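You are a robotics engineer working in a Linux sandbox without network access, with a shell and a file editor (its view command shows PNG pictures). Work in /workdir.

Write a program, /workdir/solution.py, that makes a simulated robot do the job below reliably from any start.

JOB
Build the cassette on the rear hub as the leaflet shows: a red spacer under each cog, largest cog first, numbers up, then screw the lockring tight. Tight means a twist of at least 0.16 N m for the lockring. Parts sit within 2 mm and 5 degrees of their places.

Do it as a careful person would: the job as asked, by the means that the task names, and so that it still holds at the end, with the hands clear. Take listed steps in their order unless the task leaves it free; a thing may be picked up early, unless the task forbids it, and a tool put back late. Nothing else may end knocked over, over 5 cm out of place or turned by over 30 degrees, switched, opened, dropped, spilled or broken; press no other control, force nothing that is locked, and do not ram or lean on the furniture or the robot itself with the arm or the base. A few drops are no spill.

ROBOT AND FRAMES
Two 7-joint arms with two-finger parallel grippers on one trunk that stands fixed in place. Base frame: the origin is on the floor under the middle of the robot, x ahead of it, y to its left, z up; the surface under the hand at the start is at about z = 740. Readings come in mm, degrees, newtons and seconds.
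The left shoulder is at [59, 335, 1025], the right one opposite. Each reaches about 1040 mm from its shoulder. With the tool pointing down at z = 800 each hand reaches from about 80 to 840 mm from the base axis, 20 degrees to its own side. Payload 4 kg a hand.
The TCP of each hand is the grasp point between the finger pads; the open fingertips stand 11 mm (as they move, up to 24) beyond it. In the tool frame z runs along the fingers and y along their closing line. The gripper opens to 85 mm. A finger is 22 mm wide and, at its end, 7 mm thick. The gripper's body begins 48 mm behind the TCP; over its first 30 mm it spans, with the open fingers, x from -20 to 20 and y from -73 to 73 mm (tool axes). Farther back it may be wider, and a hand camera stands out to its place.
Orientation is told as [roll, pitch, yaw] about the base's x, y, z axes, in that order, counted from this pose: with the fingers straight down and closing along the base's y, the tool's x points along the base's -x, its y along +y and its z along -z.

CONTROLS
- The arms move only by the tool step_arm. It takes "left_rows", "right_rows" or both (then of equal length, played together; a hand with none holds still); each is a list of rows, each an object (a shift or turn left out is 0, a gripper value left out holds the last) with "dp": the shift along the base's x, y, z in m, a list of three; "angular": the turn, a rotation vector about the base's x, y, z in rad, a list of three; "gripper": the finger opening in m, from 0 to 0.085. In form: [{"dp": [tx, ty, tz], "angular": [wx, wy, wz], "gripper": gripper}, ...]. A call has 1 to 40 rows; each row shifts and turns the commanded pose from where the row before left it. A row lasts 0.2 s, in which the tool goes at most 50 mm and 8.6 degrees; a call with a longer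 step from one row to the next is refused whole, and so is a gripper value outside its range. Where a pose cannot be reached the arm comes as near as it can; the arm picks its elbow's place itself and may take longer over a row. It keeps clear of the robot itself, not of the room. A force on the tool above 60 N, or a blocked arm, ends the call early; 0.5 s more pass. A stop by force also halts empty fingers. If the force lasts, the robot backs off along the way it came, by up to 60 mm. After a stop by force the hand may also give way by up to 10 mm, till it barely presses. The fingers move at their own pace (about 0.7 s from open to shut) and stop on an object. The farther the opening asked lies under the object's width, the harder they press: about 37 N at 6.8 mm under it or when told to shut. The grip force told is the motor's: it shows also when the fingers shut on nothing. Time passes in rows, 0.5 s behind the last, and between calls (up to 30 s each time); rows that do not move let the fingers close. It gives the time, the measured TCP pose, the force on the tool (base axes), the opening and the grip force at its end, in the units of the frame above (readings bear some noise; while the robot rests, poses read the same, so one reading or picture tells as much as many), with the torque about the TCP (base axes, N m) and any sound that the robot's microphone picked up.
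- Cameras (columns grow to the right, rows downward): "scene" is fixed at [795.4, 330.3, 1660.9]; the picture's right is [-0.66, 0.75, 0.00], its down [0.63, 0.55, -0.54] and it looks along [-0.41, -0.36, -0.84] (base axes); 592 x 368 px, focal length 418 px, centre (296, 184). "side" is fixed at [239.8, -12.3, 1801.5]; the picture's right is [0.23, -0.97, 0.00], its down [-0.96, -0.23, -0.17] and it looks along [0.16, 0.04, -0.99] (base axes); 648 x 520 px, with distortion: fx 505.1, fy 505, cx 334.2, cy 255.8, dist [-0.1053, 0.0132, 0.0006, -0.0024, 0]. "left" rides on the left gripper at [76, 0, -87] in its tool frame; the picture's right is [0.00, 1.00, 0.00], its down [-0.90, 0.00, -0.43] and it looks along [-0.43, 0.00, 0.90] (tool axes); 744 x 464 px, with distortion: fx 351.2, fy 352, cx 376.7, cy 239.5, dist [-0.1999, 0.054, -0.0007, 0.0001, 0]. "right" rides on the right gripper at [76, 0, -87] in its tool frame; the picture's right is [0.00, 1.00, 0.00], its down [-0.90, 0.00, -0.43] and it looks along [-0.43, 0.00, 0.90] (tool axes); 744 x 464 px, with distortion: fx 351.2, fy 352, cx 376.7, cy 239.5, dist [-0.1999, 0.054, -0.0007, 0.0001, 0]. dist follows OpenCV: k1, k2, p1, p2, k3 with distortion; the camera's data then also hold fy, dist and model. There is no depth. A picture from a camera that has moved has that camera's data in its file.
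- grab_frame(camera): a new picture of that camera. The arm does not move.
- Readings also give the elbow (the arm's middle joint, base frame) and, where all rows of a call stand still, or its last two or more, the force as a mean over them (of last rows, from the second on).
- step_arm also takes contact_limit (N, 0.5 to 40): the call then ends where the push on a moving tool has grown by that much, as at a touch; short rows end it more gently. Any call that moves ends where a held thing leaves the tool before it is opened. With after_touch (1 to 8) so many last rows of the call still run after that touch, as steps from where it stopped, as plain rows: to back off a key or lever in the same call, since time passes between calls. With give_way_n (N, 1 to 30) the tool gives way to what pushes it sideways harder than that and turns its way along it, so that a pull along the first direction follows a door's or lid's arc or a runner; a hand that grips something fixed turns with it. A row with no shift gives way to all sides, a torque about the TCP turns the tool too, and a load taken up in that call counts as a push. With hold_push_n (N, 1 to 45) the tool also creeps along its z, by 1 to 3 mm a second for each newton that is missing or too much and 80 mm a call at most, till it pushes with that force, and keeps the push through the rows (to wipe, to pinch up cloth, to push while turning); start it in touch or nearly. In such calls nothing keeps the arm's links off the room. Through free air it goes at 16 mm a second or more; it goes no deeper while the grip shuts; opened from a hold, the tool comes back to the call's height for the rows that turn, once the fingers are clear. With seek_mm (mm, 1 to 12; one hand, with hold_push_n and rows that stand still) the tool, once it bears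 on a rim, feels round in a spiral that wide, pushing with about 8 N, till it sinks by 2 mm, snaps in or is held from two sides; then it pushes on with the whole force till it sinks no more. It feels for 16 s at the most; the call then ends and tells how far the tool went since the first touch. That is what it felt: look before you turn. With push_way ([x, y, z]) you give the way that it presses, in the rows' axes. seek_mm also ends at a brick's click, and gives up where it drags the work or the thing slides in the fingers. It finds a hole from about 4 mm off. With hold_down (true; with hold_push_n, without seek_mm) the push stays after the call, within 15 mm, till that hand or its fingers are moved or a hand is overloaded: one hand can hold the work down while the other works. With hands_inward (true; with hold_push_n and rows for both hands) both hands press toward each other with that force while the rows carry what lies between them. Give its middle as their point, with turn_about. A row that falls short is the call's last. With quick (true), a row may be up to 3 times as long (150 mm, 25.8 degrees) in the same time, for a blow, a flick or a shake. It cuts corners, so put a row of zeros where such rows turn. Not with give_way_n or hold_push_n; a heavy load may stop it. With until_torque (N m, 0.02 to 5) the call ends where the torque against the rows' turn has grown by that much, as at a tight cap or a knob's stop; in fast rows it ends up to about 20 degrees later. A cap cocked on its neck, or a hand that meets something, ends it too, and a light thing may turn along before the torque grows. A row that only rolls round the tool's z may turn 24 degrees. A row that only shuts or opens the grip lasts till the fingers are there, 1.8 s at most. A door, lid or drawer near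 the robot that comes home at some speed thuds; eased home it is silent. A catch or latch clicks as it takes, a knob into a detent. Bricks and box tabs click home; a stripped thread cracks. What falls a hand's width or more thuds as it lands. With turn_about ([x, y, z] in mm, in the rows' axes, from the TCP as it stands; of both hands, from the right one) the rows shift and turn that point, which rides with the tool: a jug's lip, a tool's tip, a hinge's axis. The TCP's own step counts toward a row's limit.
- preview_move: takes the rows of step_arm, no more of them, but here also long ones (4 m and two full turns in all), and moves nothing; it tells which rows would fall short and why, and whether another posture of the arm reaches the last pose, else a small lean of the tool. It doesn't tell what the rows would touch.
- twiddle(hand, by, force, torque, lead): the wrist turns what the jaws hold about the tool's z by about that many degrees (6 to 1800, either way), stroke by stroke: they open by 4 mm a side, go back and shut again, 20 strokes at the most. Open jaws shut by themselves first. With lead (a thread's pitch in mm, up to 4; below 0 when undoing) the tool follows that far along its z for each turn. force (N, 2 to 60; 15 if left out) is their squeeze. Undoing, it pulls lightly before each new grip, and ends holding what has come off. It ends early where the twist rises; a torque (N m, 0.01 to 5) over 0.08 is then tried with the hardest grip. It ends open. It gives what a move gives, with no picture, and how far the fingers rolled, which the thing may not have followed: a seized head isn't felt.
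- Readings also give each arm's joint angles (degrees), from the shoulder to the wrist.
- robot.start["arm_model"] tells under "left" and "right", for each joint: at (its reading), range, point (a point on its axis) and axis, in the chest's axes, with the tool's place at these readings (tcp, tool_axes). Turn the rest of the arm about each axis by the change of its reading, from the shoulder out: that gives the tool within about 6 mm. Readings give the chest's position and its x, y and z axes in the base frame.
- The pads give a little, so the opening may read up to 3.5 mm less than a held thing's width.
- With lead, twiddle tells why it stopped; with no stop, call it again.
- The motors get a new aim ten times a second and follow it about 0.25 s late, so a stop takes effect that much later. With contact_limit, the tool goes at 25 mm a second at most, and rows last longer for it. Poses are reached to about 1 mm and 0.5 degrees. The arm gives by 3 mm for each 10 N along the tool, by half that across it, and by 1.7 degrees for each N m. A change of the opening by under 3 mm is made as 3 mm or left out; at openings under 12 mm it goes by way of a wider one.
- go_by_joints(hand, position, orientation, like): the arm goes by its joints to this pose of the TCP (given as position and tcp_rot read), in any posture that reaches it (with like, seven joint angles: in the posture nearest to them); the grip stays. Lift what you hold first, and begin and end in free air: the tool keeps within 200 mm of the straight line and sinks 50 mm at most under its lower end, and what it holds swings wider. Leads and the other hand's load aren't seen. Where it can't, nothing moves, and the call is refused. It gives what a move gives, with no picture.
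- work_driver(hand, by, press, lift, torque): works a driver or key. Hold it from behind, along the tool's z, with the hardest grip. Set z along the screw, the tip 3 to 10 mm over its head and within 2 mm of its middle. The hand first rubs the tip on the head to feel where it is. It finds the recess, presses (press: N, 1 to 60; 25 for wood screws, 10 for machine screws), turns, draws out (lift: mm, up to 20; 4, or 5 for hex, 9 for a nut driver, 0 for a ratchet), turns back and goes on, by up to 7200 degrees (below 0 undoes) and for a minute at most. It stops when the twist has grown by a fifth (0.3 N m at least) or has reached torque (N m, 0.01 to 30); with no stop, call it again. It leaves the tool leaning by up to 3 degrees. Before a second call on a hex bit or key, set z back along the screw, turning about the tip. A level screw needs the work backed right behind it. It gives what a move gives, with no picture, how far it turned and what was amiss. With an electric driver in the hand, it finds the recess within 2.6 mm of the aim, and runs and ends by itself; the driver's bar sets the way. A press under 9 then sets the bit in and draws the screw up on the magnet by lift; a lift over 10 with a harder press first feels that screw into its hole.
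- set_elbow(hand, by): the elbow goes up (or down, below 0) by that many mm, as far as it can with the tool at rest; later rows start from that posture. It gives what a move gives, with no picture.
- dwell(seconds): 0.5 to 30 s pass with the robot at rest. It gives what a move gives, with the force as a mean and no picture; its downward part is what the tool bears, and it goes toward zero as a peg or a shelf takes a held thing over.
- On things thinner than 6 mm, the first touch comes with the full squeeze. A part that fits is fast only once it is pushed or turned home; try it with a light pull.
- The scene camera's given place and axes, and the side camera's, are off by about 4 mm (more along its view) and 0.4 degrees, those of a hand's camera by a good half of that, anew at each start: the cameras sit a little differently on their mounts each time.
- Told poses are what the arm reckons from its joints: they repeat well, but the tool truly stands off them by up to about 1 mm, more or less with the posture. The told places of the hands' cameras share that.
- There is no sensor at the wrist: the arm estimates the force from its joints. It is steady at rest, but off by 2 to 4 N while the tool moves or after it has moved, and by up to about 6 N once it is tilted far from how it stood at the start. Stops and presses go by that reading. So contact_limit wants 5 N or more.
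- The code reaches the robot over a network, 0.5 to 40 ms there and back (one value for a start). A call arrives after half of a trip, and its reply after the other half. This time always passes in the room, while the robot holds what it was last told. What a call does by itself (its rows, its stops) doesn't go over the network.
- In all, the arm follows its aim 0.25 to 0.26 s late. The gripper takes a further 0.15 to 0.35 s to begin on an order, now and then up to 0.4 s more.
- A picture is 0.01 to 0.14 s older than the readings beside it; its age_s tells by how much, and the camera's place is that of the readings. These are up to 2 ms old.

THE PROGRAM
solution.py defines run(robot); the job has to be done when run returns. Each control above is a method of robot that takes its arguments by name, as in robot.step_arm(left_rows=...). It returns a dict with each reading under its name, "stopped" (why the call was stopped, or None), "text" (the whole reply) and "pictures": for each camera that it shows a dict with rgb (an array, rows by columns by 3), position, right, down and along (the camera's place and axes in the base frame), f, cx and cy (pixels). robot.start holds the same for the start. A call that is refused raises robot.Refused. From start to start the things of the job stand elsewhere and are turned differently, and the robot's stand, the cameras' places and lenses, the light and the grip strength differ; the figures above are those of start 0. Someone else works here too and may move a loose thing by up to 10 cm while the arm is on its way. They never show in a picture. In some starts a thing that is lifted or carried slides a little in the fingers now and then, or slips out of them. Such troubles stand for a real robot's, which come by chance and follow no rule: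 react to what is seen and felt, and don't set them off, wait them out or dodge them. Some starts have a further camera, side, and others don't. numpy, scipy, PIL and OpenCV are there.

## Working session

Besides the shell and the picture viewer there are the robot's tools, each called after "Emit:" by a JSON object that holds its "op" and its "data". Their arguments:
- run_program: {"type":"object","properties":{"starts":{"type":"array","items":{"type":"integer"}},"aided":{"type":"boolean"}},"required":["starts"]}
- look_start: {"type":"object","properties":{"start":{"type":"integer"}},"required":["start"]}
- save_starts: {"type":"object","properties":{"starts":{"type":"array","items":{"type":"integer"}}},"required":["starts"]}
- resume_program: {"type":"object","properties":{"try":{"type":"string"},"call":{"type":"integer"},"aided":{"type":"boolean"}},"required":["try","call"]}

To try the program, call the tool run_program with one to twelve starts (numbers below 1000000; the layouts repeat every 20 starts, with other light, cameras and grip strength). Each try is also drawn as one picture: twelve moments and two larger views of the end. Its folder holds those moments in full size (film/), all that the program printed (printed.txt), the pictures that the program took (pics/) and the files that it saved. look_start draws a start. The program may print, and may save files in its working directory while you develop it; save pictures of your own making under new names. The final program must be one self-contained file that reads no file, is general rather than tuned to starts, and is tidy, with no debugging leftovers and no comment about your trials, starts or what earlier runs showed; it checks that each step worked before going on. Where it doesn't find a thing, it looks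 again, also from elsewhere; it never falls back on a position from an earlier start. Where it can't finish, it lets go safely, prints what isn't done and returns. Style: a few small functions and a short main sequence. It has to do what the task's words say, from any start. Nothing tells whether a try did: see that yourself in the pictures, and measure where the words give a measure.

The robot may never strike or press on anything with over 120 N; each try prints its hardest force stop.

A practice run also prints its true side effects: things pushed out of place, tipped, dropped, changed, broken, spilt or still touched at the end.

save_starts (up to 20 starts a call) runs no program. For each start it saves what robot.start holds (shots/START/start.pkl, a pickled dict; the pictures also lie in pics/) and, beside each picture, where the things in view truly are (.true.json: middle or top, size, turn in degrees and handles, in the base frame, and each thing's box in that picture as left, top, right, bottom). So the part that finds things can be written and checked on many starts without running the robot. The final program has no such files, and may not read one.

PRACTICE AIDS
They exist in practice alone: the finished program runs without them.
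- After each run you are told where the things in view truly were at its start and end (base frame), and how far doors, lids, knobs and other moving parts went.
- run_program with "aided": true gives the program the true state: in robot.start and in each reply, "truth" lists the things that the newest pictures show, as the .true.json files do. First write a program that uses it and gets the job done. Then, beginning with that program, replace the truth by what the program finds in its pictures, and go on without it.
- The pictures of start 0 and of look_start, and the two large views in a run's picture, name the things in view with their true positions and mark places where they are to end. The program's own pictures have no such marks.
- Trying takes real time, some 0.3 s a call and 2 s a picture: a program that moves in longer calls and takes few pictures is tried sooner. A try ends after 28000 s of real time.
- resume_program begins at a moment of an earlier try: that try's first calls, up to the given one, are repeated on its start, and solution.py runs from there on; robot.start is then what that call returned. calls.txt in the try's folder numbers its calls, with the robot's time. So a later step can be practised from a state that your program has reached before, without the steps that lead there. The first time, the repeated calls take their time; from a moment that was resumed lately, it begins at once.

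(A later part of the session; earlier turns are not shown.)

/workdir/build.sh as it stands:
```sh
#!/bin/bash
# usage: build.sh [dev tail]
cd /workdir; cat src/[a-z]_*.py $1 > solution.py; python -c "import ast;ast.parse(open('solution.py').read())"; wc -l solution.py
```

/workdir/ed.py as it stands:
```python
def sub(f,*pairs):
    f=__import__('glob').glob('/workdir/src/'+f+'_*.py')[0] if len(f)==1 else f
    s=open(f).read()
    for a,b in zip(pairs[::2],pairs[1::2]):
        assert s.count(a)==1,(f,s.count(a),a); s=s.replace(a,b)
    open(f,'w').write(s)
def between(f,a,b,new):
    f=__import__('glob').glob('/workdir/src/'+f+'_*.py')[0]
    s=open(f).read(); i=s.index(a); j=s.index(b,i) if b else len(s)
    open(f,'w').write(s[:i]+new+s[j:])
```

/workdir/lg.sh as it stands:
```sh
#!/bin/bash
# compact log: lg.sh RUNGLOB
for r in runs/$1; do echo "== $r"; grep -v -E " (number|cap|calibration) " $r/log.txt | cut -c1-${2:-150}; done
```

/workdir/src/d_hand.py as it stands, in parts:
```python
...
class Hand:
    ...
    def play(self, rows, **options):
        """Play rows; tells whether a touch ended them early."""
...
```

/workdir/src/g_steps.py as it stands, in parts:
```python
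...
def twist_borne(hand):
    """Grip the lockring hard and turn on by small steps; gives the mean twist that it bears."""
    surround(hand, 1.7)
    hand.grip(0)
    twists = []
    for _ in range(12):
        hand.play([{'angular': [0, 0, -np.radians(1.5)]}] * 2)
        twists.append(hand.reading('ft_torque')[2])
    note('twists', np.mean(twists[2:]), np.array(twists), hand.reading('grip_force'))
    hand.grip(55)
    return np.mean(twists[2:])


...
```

```bash
cd /workdir && cat > e.py <<'EOF'
from ed import *
sub('g', """hand.play([{'angular': [0, 0, -np.radians(1.5)]}] * 2)""", """hand.play([{'angular': [0, 0, -np.radians(1.5)], 'gripper': 0}] * 2)""")
EOF
python e.py && ./build.sh dev.py; nproc
```

```text
1107 solution.py
2
```

Emit:
{"op": "run_program", "data": {"starts": [202,203,204,206,207,208,210,213,216,217]}}

```text
start 202: the program ran to its end; ended at 444 s after 241 calls; force stops 0; side effects: none; picture: runs/049_start202/film.png
truly, at the start (base frame, mm): cassette spacer middle [474.0, 257.0, 755.0], turned -90.0 degrees; twenty-one-tooth cog middle [670.0, 236.0, 761.0], turned -90.0 degrees; cassette spacer middle [474.0, 188.0, 755.0], turned -90.0 degrees; nineteen-tooth cog middle [735.0, 140.0, 761.0], turned -90.0 degrees; cassette spacer middle [474.0, 119.0, 755.0], turned -90.0 degrees; seventeen-tooth cog middle [735.0, -38.0, 761.0], turned -90.0 degrees; cassette spacer middle [474.0, 50.0, 755.0], turned -90.0 degrees; sixteen-tooth cog middle [668.0, -140.0, 761.0], turned -90.0 degrees; cassette spacer middle [474.0, -19.0, 755.0], turned -90.0 degrees; fifteen-tooth cog middle [558.0, 248.0, 761.0], turned -90.0 degrees; cassette spacer middle [474.0, -88.0, 755.0], turned -90.0 degrees; fourteen-tooth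 cog middle [562.0, 153.0, 761.0], turned -90.0 degrees; cassette spacer middle [474.0, -157.0, 755.0], turned -90.0 degrees; thirteen-tooth cog middle [562.0, -53.0, 761.0], turned -90.0 degrees; cassette spacer middle [541.0, 51.0, 755.0], turned -91.0 degrees; twelve-tooth cog middle [558.0, -148.0, 761.0], turned -90.0 degrees
truly, at the end (base frame, mm): cassette spacer middle [474.0, 257.0, 755.0], turned -90.0 degrees; twenty-one-tooth cog middle [625.0, 51.0, 856.0], turned -89.0 degrees; cassette spacer middle [474.0, 188.0, 755.0], turned -90.0 degrees; nineteen-tooth cog middle [735.0, 140.0, 761.0], turned -90.0 degrees; cassette spacer middle [474.0, 119.0, 755.0], turned -90.0 degrees; seventeen-tooth cog middle [735.0, -38.0, 761.0], turned -90.0 degrees; cassette spacer middle [474.0, 50.0, 755.0], turned -90.0 degrees; sixteen-tooth cog middle [668.0, -140.0, 761.0], turned -90.0 degrees; cassette spacer middle [474.0, -19.0, 755.0], turned -90.0 degrees; fifteen-tooth cog middle [558.0, 248.0, 761.0], turned -90.0 degrees; cassette spacer middle [474.0, -88.0, 755.0], turned -90.0 degrees; fourteen-tooth cog middle [562.0, 153.0, 761.0], turned -90.0 degrees; cassette spacer middle [627.0, 32.0, 877.0], turned 0.0 degrees; thirteen-tooth cog middle [562.0, -53.0, 761.0], turned -90.0 degrees; cassette spacer middle [625.0, 50.0, 853.0], turned -93.0 degrees; twelve-tooth cog middle [558.0, -148.0, 761.0], turned -90.0 degrees
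  285 spacer 2: it is not where it was seen
  350 spacer 2: it is not where it was seen
  438 Not done, as not found: spacer 2: spacer 2, 19T cog, spacer 3, 17T cog, spacer 4, 16T cog, spacer 5, 15T cog, spacer 6, 14T cog, spacer 7, 13T cog, spacer 8, 12T cog, lockring, tightening.
sim 444 s, real 347 s, 60 pictures {'step_arm': 208, 'grab_frame': 64, 'preview_move': 7}

start 203: the program ran to its end; ended at 986 s after 615 calls; force stops 0; side effects: none; picture: runs/049_start203/film.png
truly, at the start (base frame, mm): cassette spacer middle [324.0, 157.0, 755.0], turned -90.0 degrees; twenty-one-tooth cog middle [520.0, 136.0, 761.0], turned -90.0 degrees; cassette spacer middle [324.0, 88.0, 755.0], turned -90.0 degrees; nineteen-tooth cog middle [585.0, 40.0, 761.0], turned -90.0 degrees; cassette spacer middle [324.0, 19.0, 755.0], turned -90.0 degrees; seventeen-tooth cog middle [585.0, -138.0, 761.0], turned -90.0 degrees; cassette spacer middle [324.0, -50.0, 755.0], turned -90.0 degrees; sixteen-tooth cog middle [518.0, -240.0, 761.0], turned -90.0 degrees; cassette spacer middle [324.0, -119.0, 755.0], turned -90.0 degrees; fifteen-tooth cog middle [408.0, 148.0, 761.0], turned -90.0 degrees; cassette spacer middle [324.0, -188.0, 755.0], turned -90.0 degrees; fourteen-tooth cog middle [412.0, 53.0, 761.0], turned -90.0 degrees; cassette spacer middle [324.0, -257.0, 755.0], turned -90.0 degrees; thirteen-tooth cog middle [412.0, -153.0, 761.0], turned -90.0 degrees; cassette spacer middle [392.0, -50.0, 755.0], turned -90.0 degrees; twelve-tooth cog middle [408.0, -248.0, 761.0], turned -89.0 degrees
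truly, at the end (base frame, mm): cassette spacer middle [475.0, -50.0, 858.0], turned -91.0 degrees; twenty-one-tooth cog middle [475.0, -49.0, 856.0], turned -90.0 degrees; cassette spacer middle [475.0, -50.0, 871.0], turned -90.0 degrees; nineteen-tooth cog middle [475.0, -50.0, 860.0], turned -89.0 degrees; cassette spacer middle [475.0, -50.0, 880.0], turned -89.0 degrees; seventeen-tooth cog middle [475.0, -50.0, 864.0], turned -90.0 degrees; cassette spacer middle [475.0, -50.0, 884.0], turned -89.0 degrees; sixteen-tooth cog middle [475.0, -50.0, 869.0], turned -89.0 degrees; cassette spacer middle [475.0, -50.0, 875.0], turned -89.0 degrees; fifteen-tooth cog middle [475.0, -50.0, 873.0], turned -90.0 degrees; cassette spacer middle [475.0, -50.0, 867.0], turned -89.0 degrees; fourteen-tooth cog middle [475.0, -49.0, 878.0], turned -90.0 degrees; cassette spacer middle [475.0, -50.0, 862.0], turned -88.0 degrees; thirteen-tooth cog middle [475.0, -50.0, 882.0], turned -89.0 degrees; cassette spacer middle [475.0, -50.0, 853.0], turned -89.0 degrees; twelve-tooth cog middle [475.0, -49.0, 887.0], turned -90.0 degrees
  980 The cassette is built and the lockring is tight.
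sim 986 s, real 845 s, 86 pictures {'step_arm': 619, 'grab_frame': 91, 'preview_move': 7, 'twiddle': 73}

start 204: the program ran to its end; ended at 1020 s after 623 calls; force stops 0; side effects: none; picture: runs/049_start204/film.png
truly, at the start (base frame, mm): cassette spacer middle [274.0, 157.0, 755.0], turned -90.0 degrees; twenty-one-tooth cog middle [470.0, 136.0, 761.0], turned -90.0 degrees; cassette spacer middle [274.0, 88.0, 755.0], turned -90.0 degrees; nineteen-tooth cog middle [535.0, 40.0, 761.0], turned -90.0 degrees; cassette spacer middle [274.0, 19.0, 755.0], turned -90.0 degrees; seventeen-tooth cog middle [535.0, -138.0, 761.0], turned -90.0 degrees; cassette spacer middle [274.0, -50.0, 755.0], turned -90.0 degrees; sixteen-tooth cog middle [468.0, -240.0, 761.0], turned -90.0 degrees; cassette spacer middle [274.0, -119.0, 755.0], turned -90.0 degrees; fifteen-tooth cog middle [358.0, 148.0, 761.0], turned -90.0 degrees; cassette spacer middle [274.0, -188.0, 755.0], turned -90.0 degrees; fourteen-tooth cog middle [363.0, 53.0, 761.0], turned -91.0 degrees; cassette spacer middle [274.0, -257.0, 755.0], turned -90.0 degrees; thirteen-tooth cog middle [362.0, -153.0, 761.0], turned -90.0 degrees; cassette spacer middle [342.0, -50.0, 755.0], turned -90.0 degrees; twelve-tooth cog middle [358.0, -248.0, 761.0], turned -90.0 degrees
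truly, at the end (base frame, mm): cassette spacer middle [425.0, -50.0, 862.0], turned -90.0 degrees; twenty-one-tooth cog middle [425.0, -50.0, 856.0], turned -89.0 degrees; cassette spacer middle [425.0, -50.0, 871.0], turned -89.0 degrees; nineteen-tooth cog middle [425.0, -50.0, 860.0], turned -90.0 degrees; cassette spacer middle [425.0, -50.0, 880.0], turned -90.0 degrees; seventeen-tooth cog middle [425.0, -50.0, 864.0], turned -90.0 degrees; cassette spacer middle [425.0, -50.0, 884.0], turned -90.0 degrees; sixteen-tooth cog middle [425.0, -49.0, 869.0], turned -90.0 degrees; cassette spacer middle [425.0, -50.0, 875.0], turned -90.0 degrees; fifteen-tooth cog middle [425.0, -50.0, 873.0], turned -91.0 degrees; cassette spacer middle [425.0, -50.0, 867.0], turned -88.0 degrees; fourteen-tooth cog middle [425.0, -50.0, 878.0], turned -90.0 degrees; cassette spacer middle [425.0, -50.0, 858.0], turned -88.0 degrees; thirteen-tooth cog middle [425.0, -50.0, 882.0], turned -90.0 degrees; cassette spacer middle [425.0, -50.0, 853.0], turned -87.0 degrees; twelve-tooth cog middle [425.0, -50.0, 887.0], turned -90.0 degrees
 1013 The cassette is built and the lockring is tight.
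sim 1020 s, real 915 s, 88 pictures {'step_arm': 675, 'grab_frame': 92, 'preview_move': 7, 'twiddle': 81}

start 206: the program ran to its end; ended at 256 s after 167 calls; force stops 0; side effects: none; picture: runs/049_start206/film.png
truly, at the start (base frame, mm): cassette spacer middle [274.0, 257.0, 755.0], turned -90.0 degrees; twenty-one-tooth cog middle [470.0, 236.0, 761.0], turned -90.0 degrees; cassette spacer middle [274.0, 188.0, 755.0], turned -90.0 degrees; nineteen-tooth cog middle [535.0, 140.0, 761.0], turned -90.0 degrees; cassette spacer middle [274.0, 119.0, 755.0], turned -90.0 degrees; seventeen-tooth cog middle [535.0, -38.0, 761.0], turned -90.0 degrees; cassette spacer middle [274.0, 50.0, 755.0], turned -90.0 degrees; sixteen-tooth cog middle [468.0, -140.0, 761.0], turned -90.0 degrees; cassette spacer middle [274.0, -19.0, 755.0], turned -90.0 degrees; fifteen-tooth cog middle [358.0, 248.0, 761.0], turned -90.0 degrees; cassette spacer middle [274.0, -88.0, 755.0], turned -90.0 degrees; fourteen-tooth cog middle [362.0, 153.0, 761.0], turned -90.0 degrees; cassette spacer middle [274.0, -157.0, 755.0], turned -90.0 degrees; thirteen-tooth cog middle [362.0, -53.0, 761.0], turned -90.0 degrees; cassette spacer middle [342.0, 50.0, 755.0], turned -90.0 degrees; twelve-tooth cog middle [358.0, -148.0, 761.0], turned -90.0 degrees
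truly, at the end (base frame, mm): cassette spacer middle [425.0, 50.0, 858.0], turned -89.0 degrees; twenty-one-tooth cog middle [425.0, 50.0, 856.0], turned -88.0 degrees; cassette spacer middle [274.0, 188.0, 755.0], turned -90.0 degrees; nineteen-tooth cog middle [425.0, 50.0, 860.0], turned -90.0 degrees; cassette spacer middle [274.0, 119.0, 755.0], turned -90.0 degrees; seventeen-tooth cog middle [535.0, -38.0, 761.0], turned -90.0 degrees; cassette spacer middle [274.0, 50.0, 755.0], turned -90.0 degrees; sixteen-tooth cog middle [468.0, -140.0, 761.0], turned -90.0 degrees; cassette spacer middle [274.0, -19.0, 755.0], turned -90.0 degrees; fifteen-tooth cog middle [358.0, 248.0, 761.0], turned -90.0 degrees; cassette spacer middle [274.0, -88.0, 755.0], turned -90.0 degrees; fourteen-tooth cog middle [362.0, 153.0, 761.0], turned -90.0 degrees; cassette spacer middle [274.0, -157.0, 755.0], turned -90.0 degrees; thirteen-tooth cog middle [362.0, -53.0, 761.0], turned -90.0 degrees; cassette spacer middle [425.0, 50.0, 853.0], turned -90.0 degrees; twelve-tooth cog middle [358.0, -148.0, 761.0], turned -90.0 degrees
  247 spacer 3: the right hand fell short of its goal
  251 Not done, as the right hand fell short of its goal: spacer 3, 17T cog, spacer 4, 16T cog, spacer 5, 15T cog, spacer 6, 14T cog, spacer 7, 13T cog, spacer 8, 12T cog, lockring, tightening.
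sim 256 s, real 225 s, 31 pictures {'step_arm': 139, 'grab_frame': 37, 'preview_move': 2}

start 207: the program ran to its end; ended at 938 s after 611 calls; force stops 0; side effects: none; picture: runs/049_start207/film.png
truly, at the start (base frame, mm): cassette spacer middle [374.0, 307.0, 755.0], turned -90.0 degrees; twenty-one-tooth cog middle [570.0, 286.0, 761.0], turned -90.0 degrees; cassette spacer middle [374.0, 238.0, 755.0], turned -90.0 degrees; nineteen-tooth cog middle [635.0, 190.0, 761.0], turned -90.0 degrees; cassette spacer middle [374.0, 169.0, 755.0], turned -90.0 degrees; seventeen-tooth cog middle [635.0, 12.0, 761.0], turned -90.0 degrees; cassette spacer middle [374.0, 100.0, 755.0], turned -90.0 degrees; sixteen-tooth cog middle [568.0, -90.0, 761.0], turned -90.0 degrees; cassette spacer middle [374.0, 31.0, 755.0], turned -90.0 degrees; fifteen-tooth cog middle [458.0, 298.0, 761.0], turned -90.0 degrees; cassette spacer middle [374.0, -38.0, 755.0], turned -90.0 degrees; fourteen-tooth cog middle [462.0, 203.0, 761.0], turned -90.0 degrees; cassette spacer middle [374.0, -107.0, 755.0], turned -90.0 degrees; thirteen-tooth cog middle [462.0, -3.0, 761.0], turned -90.0 degrees; cassette spacer middle [442.0, 100.0, 755.0], turned -90.0 degrees; twelve-tooth cog middle [458.0, -98.0, 761.0], turned -90.0 degrees
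truly, at the end (base frame, mm): cassette spacer middle [525.0, 100.0, 862.0], turned -91.0 degrees; twenty-one-tooth cog middle [525.0, 100.0, 856.0], turned -91.0 degrees; cassette spacer middle [525.0, 100.0, 871.0], turned -92.0 degrees; nineteen-tooth cog middle [525.0, 100.0, 860.0], turned -90.0 degrees; cassette spacer middle [525.0, 100.0, 880.0], turned -89.0 degrees; seventeen-tooth cog middle [525.0, 100.0, 864.0], turned -90.0 degrees; cassette spacer middle [525.0, 100.0, 884.0], turned -90.0 degrees; sixteen-tooth cog middle [525.0, 100.0, 869.0], turned -89.0 degrees; cassette spacer middle [525.0, 100.0, 875.0], turned -92.0 degrees; fifteen-tooth cog middle [525.0, 100.0, 873.0], turned -90.0 degrees; cassette spacer middle [525.0, 100.0, 867.0], turned -92.0 degrees; fourteen-tooth cog middle [525.0, 101.0, 878.0], turned -90.0 degrees; cassette spacer middle [525.0, 100.0, 858.0], turned -93.0 degrees; thirteen-tooth cog middle [525.0, 100.0, 882.0], turned -90.0 degrees; cassette spacer middle [525.0, 100.0, 853.0], turned -90.0 degrees; twelve-tooth cog middle [525.0, 100.0, 887.0], turned -90.0 degrees
  932 The cassette is built and the lockring is tight.
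sim 938 s, real 868 s, 86 pictures {'step_arm': 614, 'grab_frame': 106, 'preview_move': 12, 'twiddle': 71}

start 208: the program ran to its end; ended at 217 s after 141 calls; force stops 0; side effects: none; picture: runs/049_start208/film.png
truly, at the start (base frame, mm): cassette spacer middle [324.0, 257.0, 755.0], turned -90.0 degrees; twenty-one-tooth cog middle [520.0, 236.0, 761.0], turned -90.0 degrees; cassette spacer middle [324.0, 188.0, 755.0], turned -90.0 degrees; nineteen-tooth cog middle [585.0, 140.0, 761.0], turned -90.0 degrees; cassette spacer middle [324.0, 119.0, 755.0], turned -90.0 degrees; seventeen-tooth cog middle [585.0, -38.0, 761.0], turned -90.0 degrees; cassette spacer middle [324.0, 50.0, 755.0], turned -90.0 degrees; sixteen-tooth cog middle [518.0, -140.0, 761.0], turned -90.0 degrees; cassette spacer middle [324.0, -19.0, 755.0], turned -90.0 degrees; fifteen-tooth cog middle [408.0, 248.0, 761.0], turned -90.0 degrees; cassette spacer middle [324.0, -88.0, 755.0], turned -90.0 degrees; fourteen-tooth cog middle [412.0, 153.0, 761.0], turned -90.0 degrees; cassette spacer middle [324.0, -157.0, 755.0], turned -90.0 degrees; thirteen-tooth cog middle [412.0, -53.0, 761.0], turned -90.0 degrees; cassette spacer middle [392.0, 50.0, 755.0], turned -90.0 degrees; twelve-tooth cog middle [408.0, -148.0, 761.0], turned -90.0 degrees
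truly, at the end (base frame, mm): cassette spacer middle [324.0, 257.0, 755.0], turned -90.0 degrees; twenty-one-tooth cog middle [475.0, 50.0, 856.0], turned -90.0 degrees; cassette spacer middle [324.0, 188.0, 755.0], turned -90.0 degrees; nineteen-tooth cog middle [585.0, 140.0, 761.0], turned -90.0 degrees; cassette spacer middle [324.0, 119.0, 755.0], turned -90.0 degrees; seventeen-tooth cog middle [585.0, -38.0, 761.0], turned -90.0 degrees; cassette spacer middle [324.0, 50.0, 755.0], turned -90.0 degrees; sixteen-tooth cog middle [518.0, -140.0, 761.0], turned -90.0 degrees; cassette spacer middle [324.0, -19.0, 755.0], turned -90.0 degrees; fifteen-tooth cog middle [408.0, 248.0, 761.0], turned -90.0 degrees; cassette spacer middle [324.0, -88.0, 755.0], turned -90.0 degrees; fourteen-tooth cog middle [412.0, 153.0, 761.0], turned -90.0 degrees; cassette spacer middle [475.0, 50.0, 858.0], turned -87.0 degrees; thirteen-tooth cog middle [412.0, -53.0, 761.0], turned -90.0 degrees; cassette spacer middle [475.0, 50.0, 853.0], turned -90.0 degrees; twelve-tooth cog middle [408.0, -148.0, 761.0], turned -90.0 degrees
  211 Not done, as the right hand fell short of its goal: spacer 2, 19T cog, spacer 3, 17T cog, spacer 4, 16T cog, spacer 5, 15T cog, spacer 6, 14T cog, spacer 7, 13T cog, spacer 8, 12T cog, lockring, tightening.
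sim 216 s, real 204 s, 26 pictures {'step_arm': 110, 'grab_frame': 31, 'preview_move': 4}

start 210: the program ran to its end; ended at 1065 s after 644 calls; force stops 0; side effects: none; picture: runs/049_start210/film.png
truly, at the start (base frame, mm): cassette spacer middle [474.0, 157.0, 755.0], turned -90.0 degrees; twenty-one-tooth cog middle [670.0, 136.0, 761.0], turned -90.0 degrees; cassette spacer middle [474.0, 88.0, 755.0], turned -90.0 degrees; nineteen-tooth cog middle [735.0, 40.0, 761.0], turned -90.0 degrees; cassette spacer middle [474.0, 19.0, 755.0], turned -90.0 degrees; seventeen-tooth cog middle [735.0, -138.0, 761.0], turned -90.0 degrees; cassette spacer middle [474.0, -50.0, 755.0], turned -90.0 degrees; sixteen-tooth cog middle [668.0, -240.0, 761.0], turned -90.0 degrees; cassette spacer middle [474.0, -119.0, 755.0], turned -90.0 degrees; fifteen-tooth cog middle [558.0, 148.0, 761.0], turned -90.0 degrees; cassette spacer middle [474.0, -188.0, 755.0], turned -90.0 degrees; fourteen-tooth cog middle [562.0, 53.0, 761.0], turned -90.0 degrees; cassette spacer middle [474.0, -257.0, 755.0], turned -90.0 degrees; thirteen-tooth cog middle [562.0, -153.0, 761.0], turned -90.0 degrees; cassette spacer middle [542.0, -50.0, 755.0], turned -90.0 degrees; twelve-tooth cog middle [558.0, -248.0, 761.0], turned -90.0 degrees
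truly, at the end (base frame, mm): cassette spacer middle [625.0, -50.0, 862.0], turned -91.0 degrees; twenty-one-tooth cog middle [625.0, -50.0, 856.0], turned -90.0 degrees; cassette spacer middle [625.0, -50.0, 871.0], turned -89.0 degrees; nineteen-tooth cog middle [625.0, -50.0, 860.0], turned -89.0 degrees; cassette spacer middle [625.0, -50.0, 880.0], turned -89.0 degrees; seventeen-tooth cog middle [625.0, -49.0, 864.0], turned -90.0 degrees; cassette spacer middle [625.0, -50.0, 884.0], turned -90.0 degrees; sixteen-tooth cog middle [625.0, -50.0, 869.0], turned -90.0 degrees; cassette spacer middle [625.0, -50.0, 875.0], turned -89.0 degrees; fifteen-tooth cog middle [625.0, -50.0, 873.0], turned -89.0 degrees; cassette spacer middle [625.0, -50.0, 867.0], turned -87.0 degrees; fourteen-tooth cog middle [625.0, -50.0, 878.0], turned -90.0 degrees; cassette spacer middle [625.0, -50.0, 858.0], turned -92.0 degrees; thirteen-tooth cog middle [625.0, -50.0, 882.0], turned -90.0 degrees; cassette spacer middle [625.0, -50.0, 853.0], turned -88.0 degrees; twelve-tooth cog middle [625.0, -50.0, 887.0], turned -90.0 degrees
 1058 The cassette is built and the lockring is tight.
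sim 1065 s, real 903 s, 87 pictures {'step_arm': 646, 'grab_frame': 92, 'preview_move': 7, 'twiddle': 89}

start 213: the program ran to its end; ended at 940 s after 599 calls; force stops 0; side effects: none; picture: runs/049_start213/film.png
truly, at the start (base frame, mm): cassette spacer middle [474.0, 107.0, 755.0], turned -90.0 degrees; twenty-one-tooth cog middle [670.0, 86.0, 761.0], turned -90.0 degrees; cassette spacer middle [474.0, 38.0, 755.0], turned -90.0 degrees; nineteen-tooth cog middle [735.0, -10.0, 761.0], turned -90.0 degrees; cassette spacer middle [474.0, -31.0, 755.0], turned -90.0 degrees; seventeen-tooth cog middle [735.0, -188.0, 761.0], turned -90.0 degrees; cassette spacer middle [474.0, -100.0, 755.0], turned -90.0 degrees; sixteen-tooth cog middle [668.0, -290.0, 761.0], turned -90.0 degrees; cassette spacer middle [474.0, -169.0, 755.0], turned -90.0 degrees; fifteen-tooth cog middle [558.0, 98.0, 761.0], turned -90.0 degrees; cassette spacer middle [474.0, -238.0, 755.0], turned -90.0 degrees; fourteen-tooth cog middle [562.0, 3.0, 761.0], turned -90.0 degrees; cassette spacer middle [474.0, -307.0, 755.0], turned -90.0 degrees; thirteen-tooth cog middle [562.0, -203.0, 761.0], turned -90.0 degrees; cassette spacer middle [542.0, -100.0, 755.0], turned -90.0 degrees; twelve-tooth cog middle [558.0, -298.0, 761.0], turned -90.0 degrees
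truly, at the end (base frame, mm): cassette spacer middle [625.0, -100.0, 862.0], turned -91.0 degrees; twenty-one-tooth cog middle [625.0, -99.0, 856.0], turned -89.0 degrees; cassette spacer middle [625.0, -100.0, 871.0], turned -90.0 degrees; nineteen-tooth cog middle [625.0, -99.0, 860.0], turned -91.0 degrees; cassette spacer middle [625.0, -100.0, 880.0], turned -90.0 degrees; seventeen-tooth cog middle [625.0, -100.0, 864.0], turned -91.0 degrees; cassette spacer middle [625.0, -100.0, 884.0], turned -90.0 degrees; sixteen-tooth cog middle [625.0, -99.0, 869.0], turned -90.0 degrees; cassette spacer middle [625.0, -100.0, 875.0], turned -90.0 degrees; fifteen-tooth cog middle [625.0, -100.0, 873.0], turned -91.0 degrees; cassette spacer middle [625.0, -100.0, 867.0], turned -88.0 degrees; fourteen-tooth cog middle [625.0, -99.0, 878.0], turned -90.0 degrees; cassette spacer middle [625.0, -100.0, 858.0], turned -86.0 degrees; thirteen-tooth cog middle [625.0, -100.0, 882.0], turned -90.0 degrees; cassette spacer middle [625.0, -100.0, 853.0], turned -90.0 degrees; twelve-tooth cog middle [625.0, -99.0, 887.0], turned -90.0 degrees
  933 The cassette is built and the lockring is tight.
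sim 940 s, real 837 s, 85 pictures {'step_arm': 606, 'grab_frame': 92, 'preview_move': 7, 'twiddle': 76}

start 216: the program ran to its end; ended at 1052 s after 654 calls; force stops 0; side effects: none; picture: runs/049_start216/film.png
truly, at the start (base frame, mm): cassette spacer middle [424.0, 207.0, 755.0], turned -90.0 degrees; twenty-one-tooth cog middle [620.0, 186.0, 761.0], turned -90.0 degrees; cassette spacer middle [424.0, 138.0, 755.0], turned -90.0 degrees; nineteen-tooth cog middle [685.0, 90.0, 761.0], turned -90.0 degrees; cassette spacer middle [424.0, 69.0, 755.0], turned -90.0 degrees; seventeen-tooth cog middle [685.0, -88.0, 761.0], turned -90.0 degrees; cassette spacer middle [424.0, 0.0, 755.0], turned -90.0 degrees; sixteen-tooth cog middle [618.0, -190.0, 761.0], turned -90.0 degrees; cassette spacer middle [424.0, -69.0, 755.0], turned -90.0 degrees; fifteen-tooth cog middle [508.0, 198.0, 761.0], turned -90.0 degrees; cassette spacer middle [424.0, -138.0, 755.0], turned -90.0 degrees; fourteen-tooth cog middle [512.0, 103.0, 761.0], turned -90.0 degrees; cassette spacer middle [424.0, -207.0, 755.0], turned -90.0 degrees; thirteen-tooth cog middle [512.0, -103.0, 761.0], turned -90.0 degrees; cassette spacer middle [492.0, 0.0, 755.0], turned -90.0 degrees; twelve-tooth cog middle [508.0, -198.0, 761.0], turned -90.0 degrees
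truly, at the end (base frame, mm): cassette spacer middle [575.0, 0.0, 858.0], turned -88.0 degrees; twenty-one-tooth cog middle [575.0, 0.0, 856.0], turned -91.0 degrees; cassette spacer middle [575.0, 0.0, 867.0], turned -92.0 degrees; nineteen-tooth cog middle [575.0, 1.0, 860.0], turned -90.0 degrees; cassette spacer middle [575.0, 0.0, 875.0], turned -91.0 degrees; seventeen-tooth cog middle [575.0, 0.0, 864.0], turned -90.0 degrees; cassette spacer middle [575.0, 0.0, 884.0], turned -90.0 degrees; sixteen-tooth cog middle [575.0, 0.0, 869.0], turned -90.0 degrees; cassette spacer middle [575.0, 0.0, 880.0], turned -90.0 degrees; fifteen-tooth cog middle [575.0, 0.0, 873.0], turned -89.0 degrees; cassette spacer middle [575.0, 0.0, 871.0], turned -88.0 degrees; fourteen-tooth cog middle [575.0, 0.0, 878.0], turned -90.0 degrees; cassette spacer middle [575.0, 0.0, 862.0], turned -89.0 degrees; thirteen-tooth cog middle [575.0, 0.0, 882.0], turned -90.0 degrees; cassette spacer middle [575.0, 0.0, 853.0], turned -90.0 degrees; twelve-tooth cog middle [575.0, 0.0, 887.0], turned -90.0 degrees
 1045 The cassette is built and the lockring is tight.
sim 1052 s, real 941 s, 95 pictures {'step_arm': 693, 'grab_frame': 98, 'preview_move': 6, 'twiddle': 74}

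start 217: the program ran to its end; ended at 965 s after 609 calls; force stops 0; side effects: none; picture: runs/049_start217/film.png
truly, at the start (base frame, mm): cassette spacer middle [374.0, 157.0, 755.0], turned -90.0 degrees; twenty-one-tooth cog middle [570.0, 136.0, 761.0], turned -90.0 degrees; cassette spacer middle [374.0, 88.0, 755.0], turned -90.0 degrees; nineteen-tooth cog middle [635.0, 40.0, 761.0], turned -90.0 degrees; cassette spacer middle [374.0, 19.0, 755.0], turned -90.0 degrees; seventeen-tooth cog middle [635.0, -138.0, 761.0], turned -90.0 degrees; cassette spacer middle [374.0, -50.0, 755.0], turned -90.0 degrees; sixteen-tooth cog middle [568.0, -240.0, 761.0], turned -90.0 degrees; cassette spacer middle [374.0, -119.0, 755.0], turned -90.0 degrees; fifteen-tooth cog middle [458.0, 148.0, 761.0], turned -90.0 degrees; cassette spacer middle [374.0, -188.0, 755.0], turned -90.0 degrees; fourteen-tooth cog middle [462.0, 53.0, 761.0], turned -90.0 degrees; cassette spacer middle [374.0, -257.0, 755.0], turned -90.0 degrees; thirteen-tooth cog middle [462.0, -153.0, 761.0], turned -90.0 degrees; cassette spacer middle [442.0, -50.0, 755.0], turned -90.0 degrees; twelve-tooth cog middle [458.0, -248.0, 761.0], turned -90.0 degrees
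truly, at the end (base frame, mm): cassette spacer middle [525.0, -50.0, 858.0], turned -89.0 degrees; twenty-one-tooth cog middle [525.0, -50.0, 856.0], turned -92.0 degrees; cassette spacer middle [525.0, -50.0, 867.0], turned -89.0 degrees; nineteen-tooth cog middle [525.0, -50.0, 860.0], turned -90.0 degrees; cassette spacer middle [525.0, -50.0, 875.0], turned -89.0 degrees; seventeen-tooth cog middle [525.0, -49.0, 864.0], turned -89.0 degrees; cassette spacer middle [525.0, -50.0, 884.0], turned -89.0 degrees; sixteen-tooth cog middle [525.0, -50.0, 869.0], turned -90.0 degrees; cassette spacer middle [525.0, -50.0, 880.0], turned -90.0 degrees; fifteen-tooth cog middle [525.0, -49.0, 873.0], turned -89.0 degrees; cassette spacer middle [525.0, -50.0, 871.0], turned -88.0 degrees; fourteen-tooth cog middle [525.0, -50.0, 878.0], turned -90.0 degrees; cassette spacer middle [525.0, -50.0, 862.0], turned -88.0 degrees; thirteen-tooth cog middle [525.0, -50.0, 882.0], turned -90.0 degrees; cassette spacer middle [525.0, -50.0, 853.0], turned -90.0 degrees; twelve-tooth cog middle [525.0, -50.0, 887.0], turned -90.0 degrees
  959 The cassette is built and the lockring is tight.
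sim 965 s, real 857 s, 87 pictures {'step_arm': 606, 'grab_frame': 93, 'preview_move': 8, 'twiddle': 80}
```

```bash
cd /workdir; for s in 202 206 208; do ./lg.sh "049_start$s" 200 | grep -v " found " | tail -32; done
```

```text
  137 p20 load [-0.6, 0.1, 0.2]/[-0.9, 1.5, 0.1] 0.9
  139 p20 aim [-0.3, -0.2, -3.6]/[-0.1, 0.1, 0.1]
  141 p20 depth 7.2 [-0.2, -4.0, -1.5] tips 24.19
  146 p20 down 33.26 [0.5, -0.2, -37.5]/[0.1, -0.2, 0.1]
  153 p21 seated [-0.2, -0.1, 0.9]/[-0.2, 0.3, 0.5] 0.89
  153 p21 ## on the hub: 21T cog
  156 p21 plan spacer 2 across right [473.0, -159.5, 767.8]/[-0.1, 1.5, 100.0] cost 6.62 room 3.61
  161 p23 examine spacer 2 [473.5, -156.9, 758.1]/[0.0, -0.0, -0.0] 0.99 [1.0, 0.9753116965293884]
  161 p23 plan spacer 2 across right [473.5, -156.9, 770.0]/[-0.0, 0.0, -100.0] cost 6.38 room 3.56
  174 p23 picked [473.1, -157.2, 770.9]/[0.4, 0.2, -99.7] 40.9 [0.5, -0.1, 2.0]
  182 p24 load [-0.8, 0.8, 1.1]/[0.9, -0.5, 0.1] 0.97
  185 p24 aim [-0.1, 0.2, -2.5]/[0.1, -0.2, 0.1]
  187 p24 depth 3.1 [0.9, 0.9, 5.2] tips 20.85
  187 p25 load [-0.1, -0.5, -0.8]/[12.2, -2.7, -0.0] 0.68
  187 p25 seen 3.91 [-0.2, -0.3, -7.3]/[12.5, -3.0, 0.1]
  204 p25 sought None
  204 p25 depth 10.91 [0.5, 1.2, 7.8] tips 13.77
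  210 p25 aim [-4.5, -7.0, -9.6]/[2.0, -1.7, 0.2]
  212 p25 depth 6.37 [6.6, -1.4, 4.6] tips 16.23
  213 p25 down 7.07 [-4.4, -6.9, -10.5]/[2.0, -1.9, 0.1]
  224 p26 seated [0.0, -0.3, 4.4]/[-1.7, 3.2, -0.0] 0.26
  233 p26 pressed -37.79 [0.1, -4.0, 7.5]
  237 p27 seated [0.0, 0.1, 1.3]/[-0.3, -0.3, 0.0] 0.06
  277 p34 plan spacer 2 across left [630.9, 36.8, 892.4]/[22.2, 11.0, 114.0] cost 7.69 room 1.14
  285 p36 examine spacer 2 [626.5, 35.1, 879.7]/[-0.0, 0.0, -0.9] 0.06 [0.05672284588217735, 0.048046547919511795]
  285 p36 ## spacer 2: it is not where it was seen
  290 p37 seated [0.0, 0.0, 0.8]/[-0.3, -0.2, 0.0] 0.04
  342 p45 plan spacer 2 across left [630.0, 36.9, 890.4]/[18.9, 1.2, 121.2] cost 10.25 room 1.85
  350 p47 examine spacer 2 [626.8, 32.7, 879.2]/[0.0, 0.0, 1.4] 0.09 [0.060348570346832275, 0.08658269047737122]
  350 p47 ## spacer 2: it is not where it was seen
  354 p48 seated [-0.0, -0.0, 0.0]/[0.1, -0.2, -0.0] 0.04
  438 p60 ## Not done, as not found: spacer 2: spacer 2, 19T cog, spacer 3, 17T cog, spacer 4, 16T cog, spacer 5, 15T cog, spacer 6, 14T cog, spacer 7, 13T cog, spacer 8, 12T cog, lockring, tightening
  128 p20 examine 21T cog [470.8, 237.2, 762.9]/[-0.0, 0.0, 0.1] 0.99 [1.0, 0.9753056168556213]
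  128 p20 plan 21T cog wedged left [488.8, 245.9, 764.6]/[0.0, 0.0, 25.9] cost 2.61 room 11.29
  138 p20 picked [488.0, 245.3, 766.6]/[0.0, -0.0, 25.7] 86.8 [5.2, -0.1, -1.1]
  147 p21 load [-0.6, -0.7, 0.1]/[0.5, 0.5, -0.1] 0.84
  150 p21 aim [0.1, -0.0, -2.3]/[-0.2, -0.2, -0.1]
  152 p21 depth 7.19 [1.8, -0.3, 0.1] tips 22.44
  155 p21 down 33.39 [0.1, 0.4, -37.6]/[-0.2, -0.1, -0.1]
  163 p22 seated [-0.2, 0.1, 0.3]/[0.2, 0.2, 2.2] 0.9
  163 p22 ## on the hub: 21T cog
  163 p22 plan spacer 2 across left [276.8, 258.1, 769.4]/[1.1, 10.5, 0.2] cost 6.24 room 3.57
  168 p24 examine spacer 2 [275.2, 257.7, 757.7]/[0.0, 0.0, 0.1] 1.0 [1.0, 0.9976155161857605]
  168 p24 plan spacer 2 across left [277.4, 257.0, 769.4]/[0.0, -10.0, 160.1] cost 6.45 room 3.28
  181 p24 picked [277.2, 256.6, 770.2]/[0.2, -9.9, 159.8] 40.9 [0.0, -1.3, 2.9]
  189 p25 load [0.1, 0.6, -0.1]/[0.0, 0.8, -0.1] 0.91
  192 p25 aim [-0.4, -0.3, -2.5]/[-0.1, -0.4, 0.1]
  194 p25 depth 7.09 [-0.4, 0.4, 1.1] tips 16.38
  197 p25 down 23.79 [0.2, 0.2, -27.2]/[-0.3, 0.1, -0.3]
  206 p26 seated [0.2, -0.0, 0.8]/[-0.6, -0.9, 0.0] 0.58
  206 p26 ## on the hub: spacer 2
  206 p26 plan 19T cog across left [534.0, 141.2, 767.4]/[0.1, -0.2, 9.6] cost 2.86 room 14.12
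  210 p28 examine 19T cog [535.9, 141.3, 763.2]/[0.0, 0.0, 0.1] 1.0 [1.0, 0.9815037250518799]
  210 p28 plan 19T cog across left [535.9, 141.3, 766.3]/[0.0, 0.0, 9.6] cost 2.83 room 15.31
  217 p28 picked [535.9, 141.1, 766.9]/[0.0, 0.3, 9.7] 80.9 [3.1, -0.6, 2.1]
  226 p29 load [-0.3, -0.0, -0.1]/[-0.2, 0.2, -0.0] 0.72
  228 p29 aim [-0.0, -0.6, -2.6]/[-0.1, -0.3, -0.1]
  231 p29 depth 7.84 [0.2, 1.5, -0.3] tips 16.4
  234 p29 down 25.24 [-0.2, 0.3, -29.4]/[-0.1, 0.1, -0.1]
  238 p30 seated [-0.3, 0.3, 0.3]/[0.1, 0.1, -0.2] 0.8
  238 p30 ## on the hub: 19T cog
  241 p30 plan spacer 3 across right [274.5, -155.4, 768.9]/[-0.1, -10.9, -59.9] cost 6.28 room 3.61
  247 p31 ## spacer 3: the right hand fell short of its goal
  251 p31 ## Not done, as the right hand fell short of its goal: spacer 3, 17T cog, spacer 4, 16T cog, spacer 5, 15T cog, spacer 6, 14T cog, spacer 7, 13T cog, spacer 8, 12T cog, lockring, tightening.
  117 p17 depth 6.41 [-0.8, -1.7, 1.0] tips 21.6
  121 p17 down 33.32 [-0.5, 0.0, -36.7]/[0.3, 0.1, -0.1]
  126 p18 seated [-0.3, 0.1, 0.7]/[-0.1, -1.8, 0.0] 0.58
  126 p18 ## on the hub: spacer 1
  126 p18 plan 21T cog wedged left [536.8, 243.8, 767.0]/[0.1, -0.4, 25.7] cost 2.83 room 11.73
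  131 p20 examine 21T cog [519.4, 235.3, 763.2]/[0.0, -0.0, -0.1] 1.0 [1.0, 1.0]
  131 p20 plan 21T cog wedged left [537.5, 243.9, 764.8]/[-0.0, -0.0, 25.7] cost 2.8 room 10.71
  141 p20 picked [537.0, 243.9, 766.7]/[0.2, -0.0, 25.7] 86.4 [1.0, 2.6, -0.1]
  150 p21 load [-1.2, -1.1, 0.2]/[0.1, 0.3, 0.6] 0.84
  153 p21 aim [0.5, 0.5, -3.3]/[0.3, 0.1, 0.0]
  155 p21 depth 6.68 [0.6, 1.1, -1.2] tips 23.54
  158 p21 down 32.68 [-0.4, -0.4, -36.9]/[0.1, -0.5, 0.0]
  166 p22 seated [-0.4, 0.0, 1.7]/[0.1, -0.2, -0.1] 0.89
  166 p22 ## on the hub: 21T cog
  169 p22 plan spacer 2 across right [323.8, -158.9, 767.5]/[-1.4, -0.4, 0.0] cost 3.74 room 3.59
  174 p24 examine spacer 2 [324.7, -158.9, 759.6]/[-0.0, 0.0, 0.3] 0.99 [0.9555214047431946, 1.0]
  174 p24 preview right hand would fall short: row 5, 6 (row 5: joint 1 at its end (1 is at the shoulder); short by 22.0 mm and 0.0 degrees; another posture of the arm reaches the last pose)
  174 p24 preview right hand would fall short: row 5, 6, 7 (row 5: joint 1 at its end (1 is at the shoulder); short by 22.0 mm and 1.0 degrees; another posture of the arm reaches the last pose)
  174 p24 preview right hand would fall short: row 5, 6 (row 5: joint 1 at its end (1 is at the shoulder); short by 22.0 mm and 0.0 degrees; another posture of the arm reaches the last pose)
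  174 p24 preview right hand would fall short: row 8 (row 8: joint 1 at its end (1 is at the shoulder); short by 55.0 mm and 0.0 degrees; another posture of the arm reaches the last pose)
  174 p24 preview right hand would fall short: row 7, 8, 9 (row 7: joint 1 at its end (1 is at the shoulder); short by 22.0 mm and 0.0 degrees; another posture of the arm reaches the last pose)
  174 p24 preview right hand would fall short: row 2, 3, 4, 5, 6, 7 (row 2: joint 1 at its end (1 is at the shoulder); short by 37.0 mm and 12.0 degrees; another posture of the arm reaches the last po
  174 p24 preview right hand would fall short: row 5, 6 (row 5: joint 1 at its end (1 is at the shoulder); short by 31.0 mm and 0.0 degrees; another posture of the arm reaches the last pose)
  174 p24 preview right hand would fall short: row 8 (row 8: joint 1 at its end (1 is at the shoulder); short by 41.0 mm and 0.0 degrees; another posture of the arm reaches the last pose)
  174 p24 plan spacer 2 across right [325.5, -163.4, 770.7]/[-0.0, 20.0, -79.7] cost 8.01 room 2.81
  186 p24 picked [325.3, -163.9, 770.2]/[0.1, 20.1, -79.9] 40.8 [0.6, 2.2, -0.1]
  195 p25 load [0.1, -2.8, 1.9]/[0.4, -1.0, -0.0] 0.98
  197 p26 load [0.2, -0.1, 0.1]/[-0.1, 2.0, 1.2] 0.99
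  200 p26 aim [0.1, 0.4, -1.3]/[0.3, -0.1, -0.0]
  202 p26 depth 7.3 [1.2, 4.3, -0.2] tips 10.71
  204 p26 down 16.91 [0.2, 0.7, -20.3]/[-0.2, 0.1, -0.0]
  211 p26 ## Not done, as the right hand fell short of its goal: spacer 2, 19T cog, spacer 3, 17T cog, spacer 4, 16T cog, spacer 5, 15T cog, spacer 6, 14T cog, spacer 7, 13T cog, spacer 8, 12T cog, lo
```

```bash
cd /workdir && cat crop.py; cat dv.py | head -60; ls runs/049_start202/pics | head -70 | tr '\n' ' '
```

```text
# crop.py RUN n n n ... [-h half] : crops round the hub's top
exec(open('dv.py').read())
R=Run(sys.argv[1]); ims=[]
for n in map(int,sys.argv[2:]):
    p=R.pic(n); hub=R.hub[R.side(n)][:3,3]+[0,0,-6]; c=p.pixels(hub); h=45*p.focal[0]/np.linalg.norm(hub-p.pose[:3,3]); s=200/h
    im=cv2.warpAffine((255*(p.shot['rgb']/255)**.7).astype(np.uint8)[:,:,::-1].copy(),np.array([[s,0,200-c[0]*s],[0,s,200-c[1]*s]]),(400,400),flags=cv2.INTER_CUBIC)
    cv2.putText(im,'p%d'%n,(5,20),0,.7,(0,255,255),2); ims.append(im)
sheet(ims,'v/a.png',4)
import sys,glob,pickle,time,json,re
exec(''.join(open(f).read() for f in sorted(glob.glob('src/[a-z]_*.py'))))
np.set_printoptions(precision=2,suppress=True,linewidth=170)
def note(*a): pass
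def desc(T): return '%s/%s'%(np.round(T[:3,3],2),np.round(Rotation.from_matrix(T[:3,:3]).as_euler('xyz',degrees=True),1))
class Run:
    def __init__(s,name):
        s.d=glob.glob('runs/'+name)[0]; s.files=[f for f in sorted(glob.glob(s.d+'/pics/*.png'),key=lambda f:int(f.split('/')[-1].split('_')[0])) if not f.split('/')[-1].startswith('000_')]
        s.log=open(s.d+'/log.txt').read().split('\n'); s.mount={}; s.hub={}
        for l in s.log:
            if ' calibration ' in l:
                v=np.array(json.loads(l[l.index('['):l.index(']')+1])); side=s.side(int(l.split()[1][1:])); s.mount[side]=shift(*v[3:6])@turn('xyz',v[6:]); s.hub[side]=shift(*v[:3])
    def side(s,n): return s.files[n-1].split('_')[-1][:-4]
    def shot(s,n):
        f=s.files[n-1]; j=json.load(open(f[:-4]+'.json')); j={k:np.array(v) if isinstance(v,list) else v for k,v in j.items()}; j['rgb']=cv2.imread(f)[:,:,::-1].copy(); return j
    def pic(s,n):
        p=Picture(s.shot(n),s.mount.get(s.side(n),np.eye(4))); p.shot=s.shot(n); return p
def draw(pic,part,pose,size=300,zoom=.65):
    _,_,pts,_,_=edge_steps(pic,part,pose[None],1)
    uv=pic.pixels(pts[0]); c=(uv.max(0)+uv.min(0))/2; h=(uv.max(0)-uv.min(0)).max()*zoom; s=size/2/h
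    M=np.array([[s,0,size/2-c[0]*s],[0,s,size/2-c[1]*s]])
    im=cv2.warpAffine((255*(pic.shot['rgb']/255)**.7).astype(np.uint8)[:,:,::-1].copy(),M,(size,size),flags=cv2.INTER_CUBIC)
    for q in (uv-c)*s+size/2: cv2.circle(im,tuple(np.round(q*8).astype(int)),8,(255,0,255),-1,cv2.LINE_AA,3)
    return im
def sheet(ims,f,cols=5):
    ims=list(ims)
    while len(ims)%cols: ims.append(ims[0]*0)
    cv2.imwrite(f,np.vstack([np.hstack(ims[i:i+cols]) for i in range(0,len(ims),cols)]))
def offsets_at(p,part,pose,reach=1.2):
    steps,off,*_=edge_steps(p,part,pose[None],reach); sh=np.maximum(steps[0],1e-4)**3
    return sh@off/sh.sum(-1),steps[0].max(-1)
XY={21:(570,186),19:(635,90),17:(635,-88),16:(568,-190),15:(458,198),14:(462,103),13:(462,-103),12:(458,-198)}
000_left.json 000_left.png 000_right.json 000_right.png 000_scene.json 000_scene.png 000_side.json 000_side.png 003_right.json 003_right.png 006_right.json 006_right.png 008_right.json 008_right.png 011_right.json 011_right.png 013_right.json 013_right.png 016_right.json 016_right.png 025_left.json 025_left.png 027_left.json 027_left.png 029_left.json 029_left.png 032_left.json 032_left.png 034_left.json 034_left.png 037_left.json 037_left.png 045_left.json 045_left.png 049_left.json 049_left.png 052_left.json 052_left.png 065_left.json 065_left.png 077_left.json 077_left.png 080_left.json 080_left.png 084_left.json 084_left.png 098_left.json 098_left.png 111_left.json 111_left.png 116_right.json 116_right.png 119_right.json 119_right.png 133_right.json 133_right.png 139_right.json 139_right.png 153_left.json 153_left.png 161_left.json 161_left.png 164_left.json 164_left.png 167_right.json 167_right.png 171_left.json 171_left.png 174_right.json 174_right.png 
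```

```bash
cd /workdir && python crop.py 049_start202 22 24 25 26 27 34 35 36 37 45 46 47
```

```text
(no output)
```

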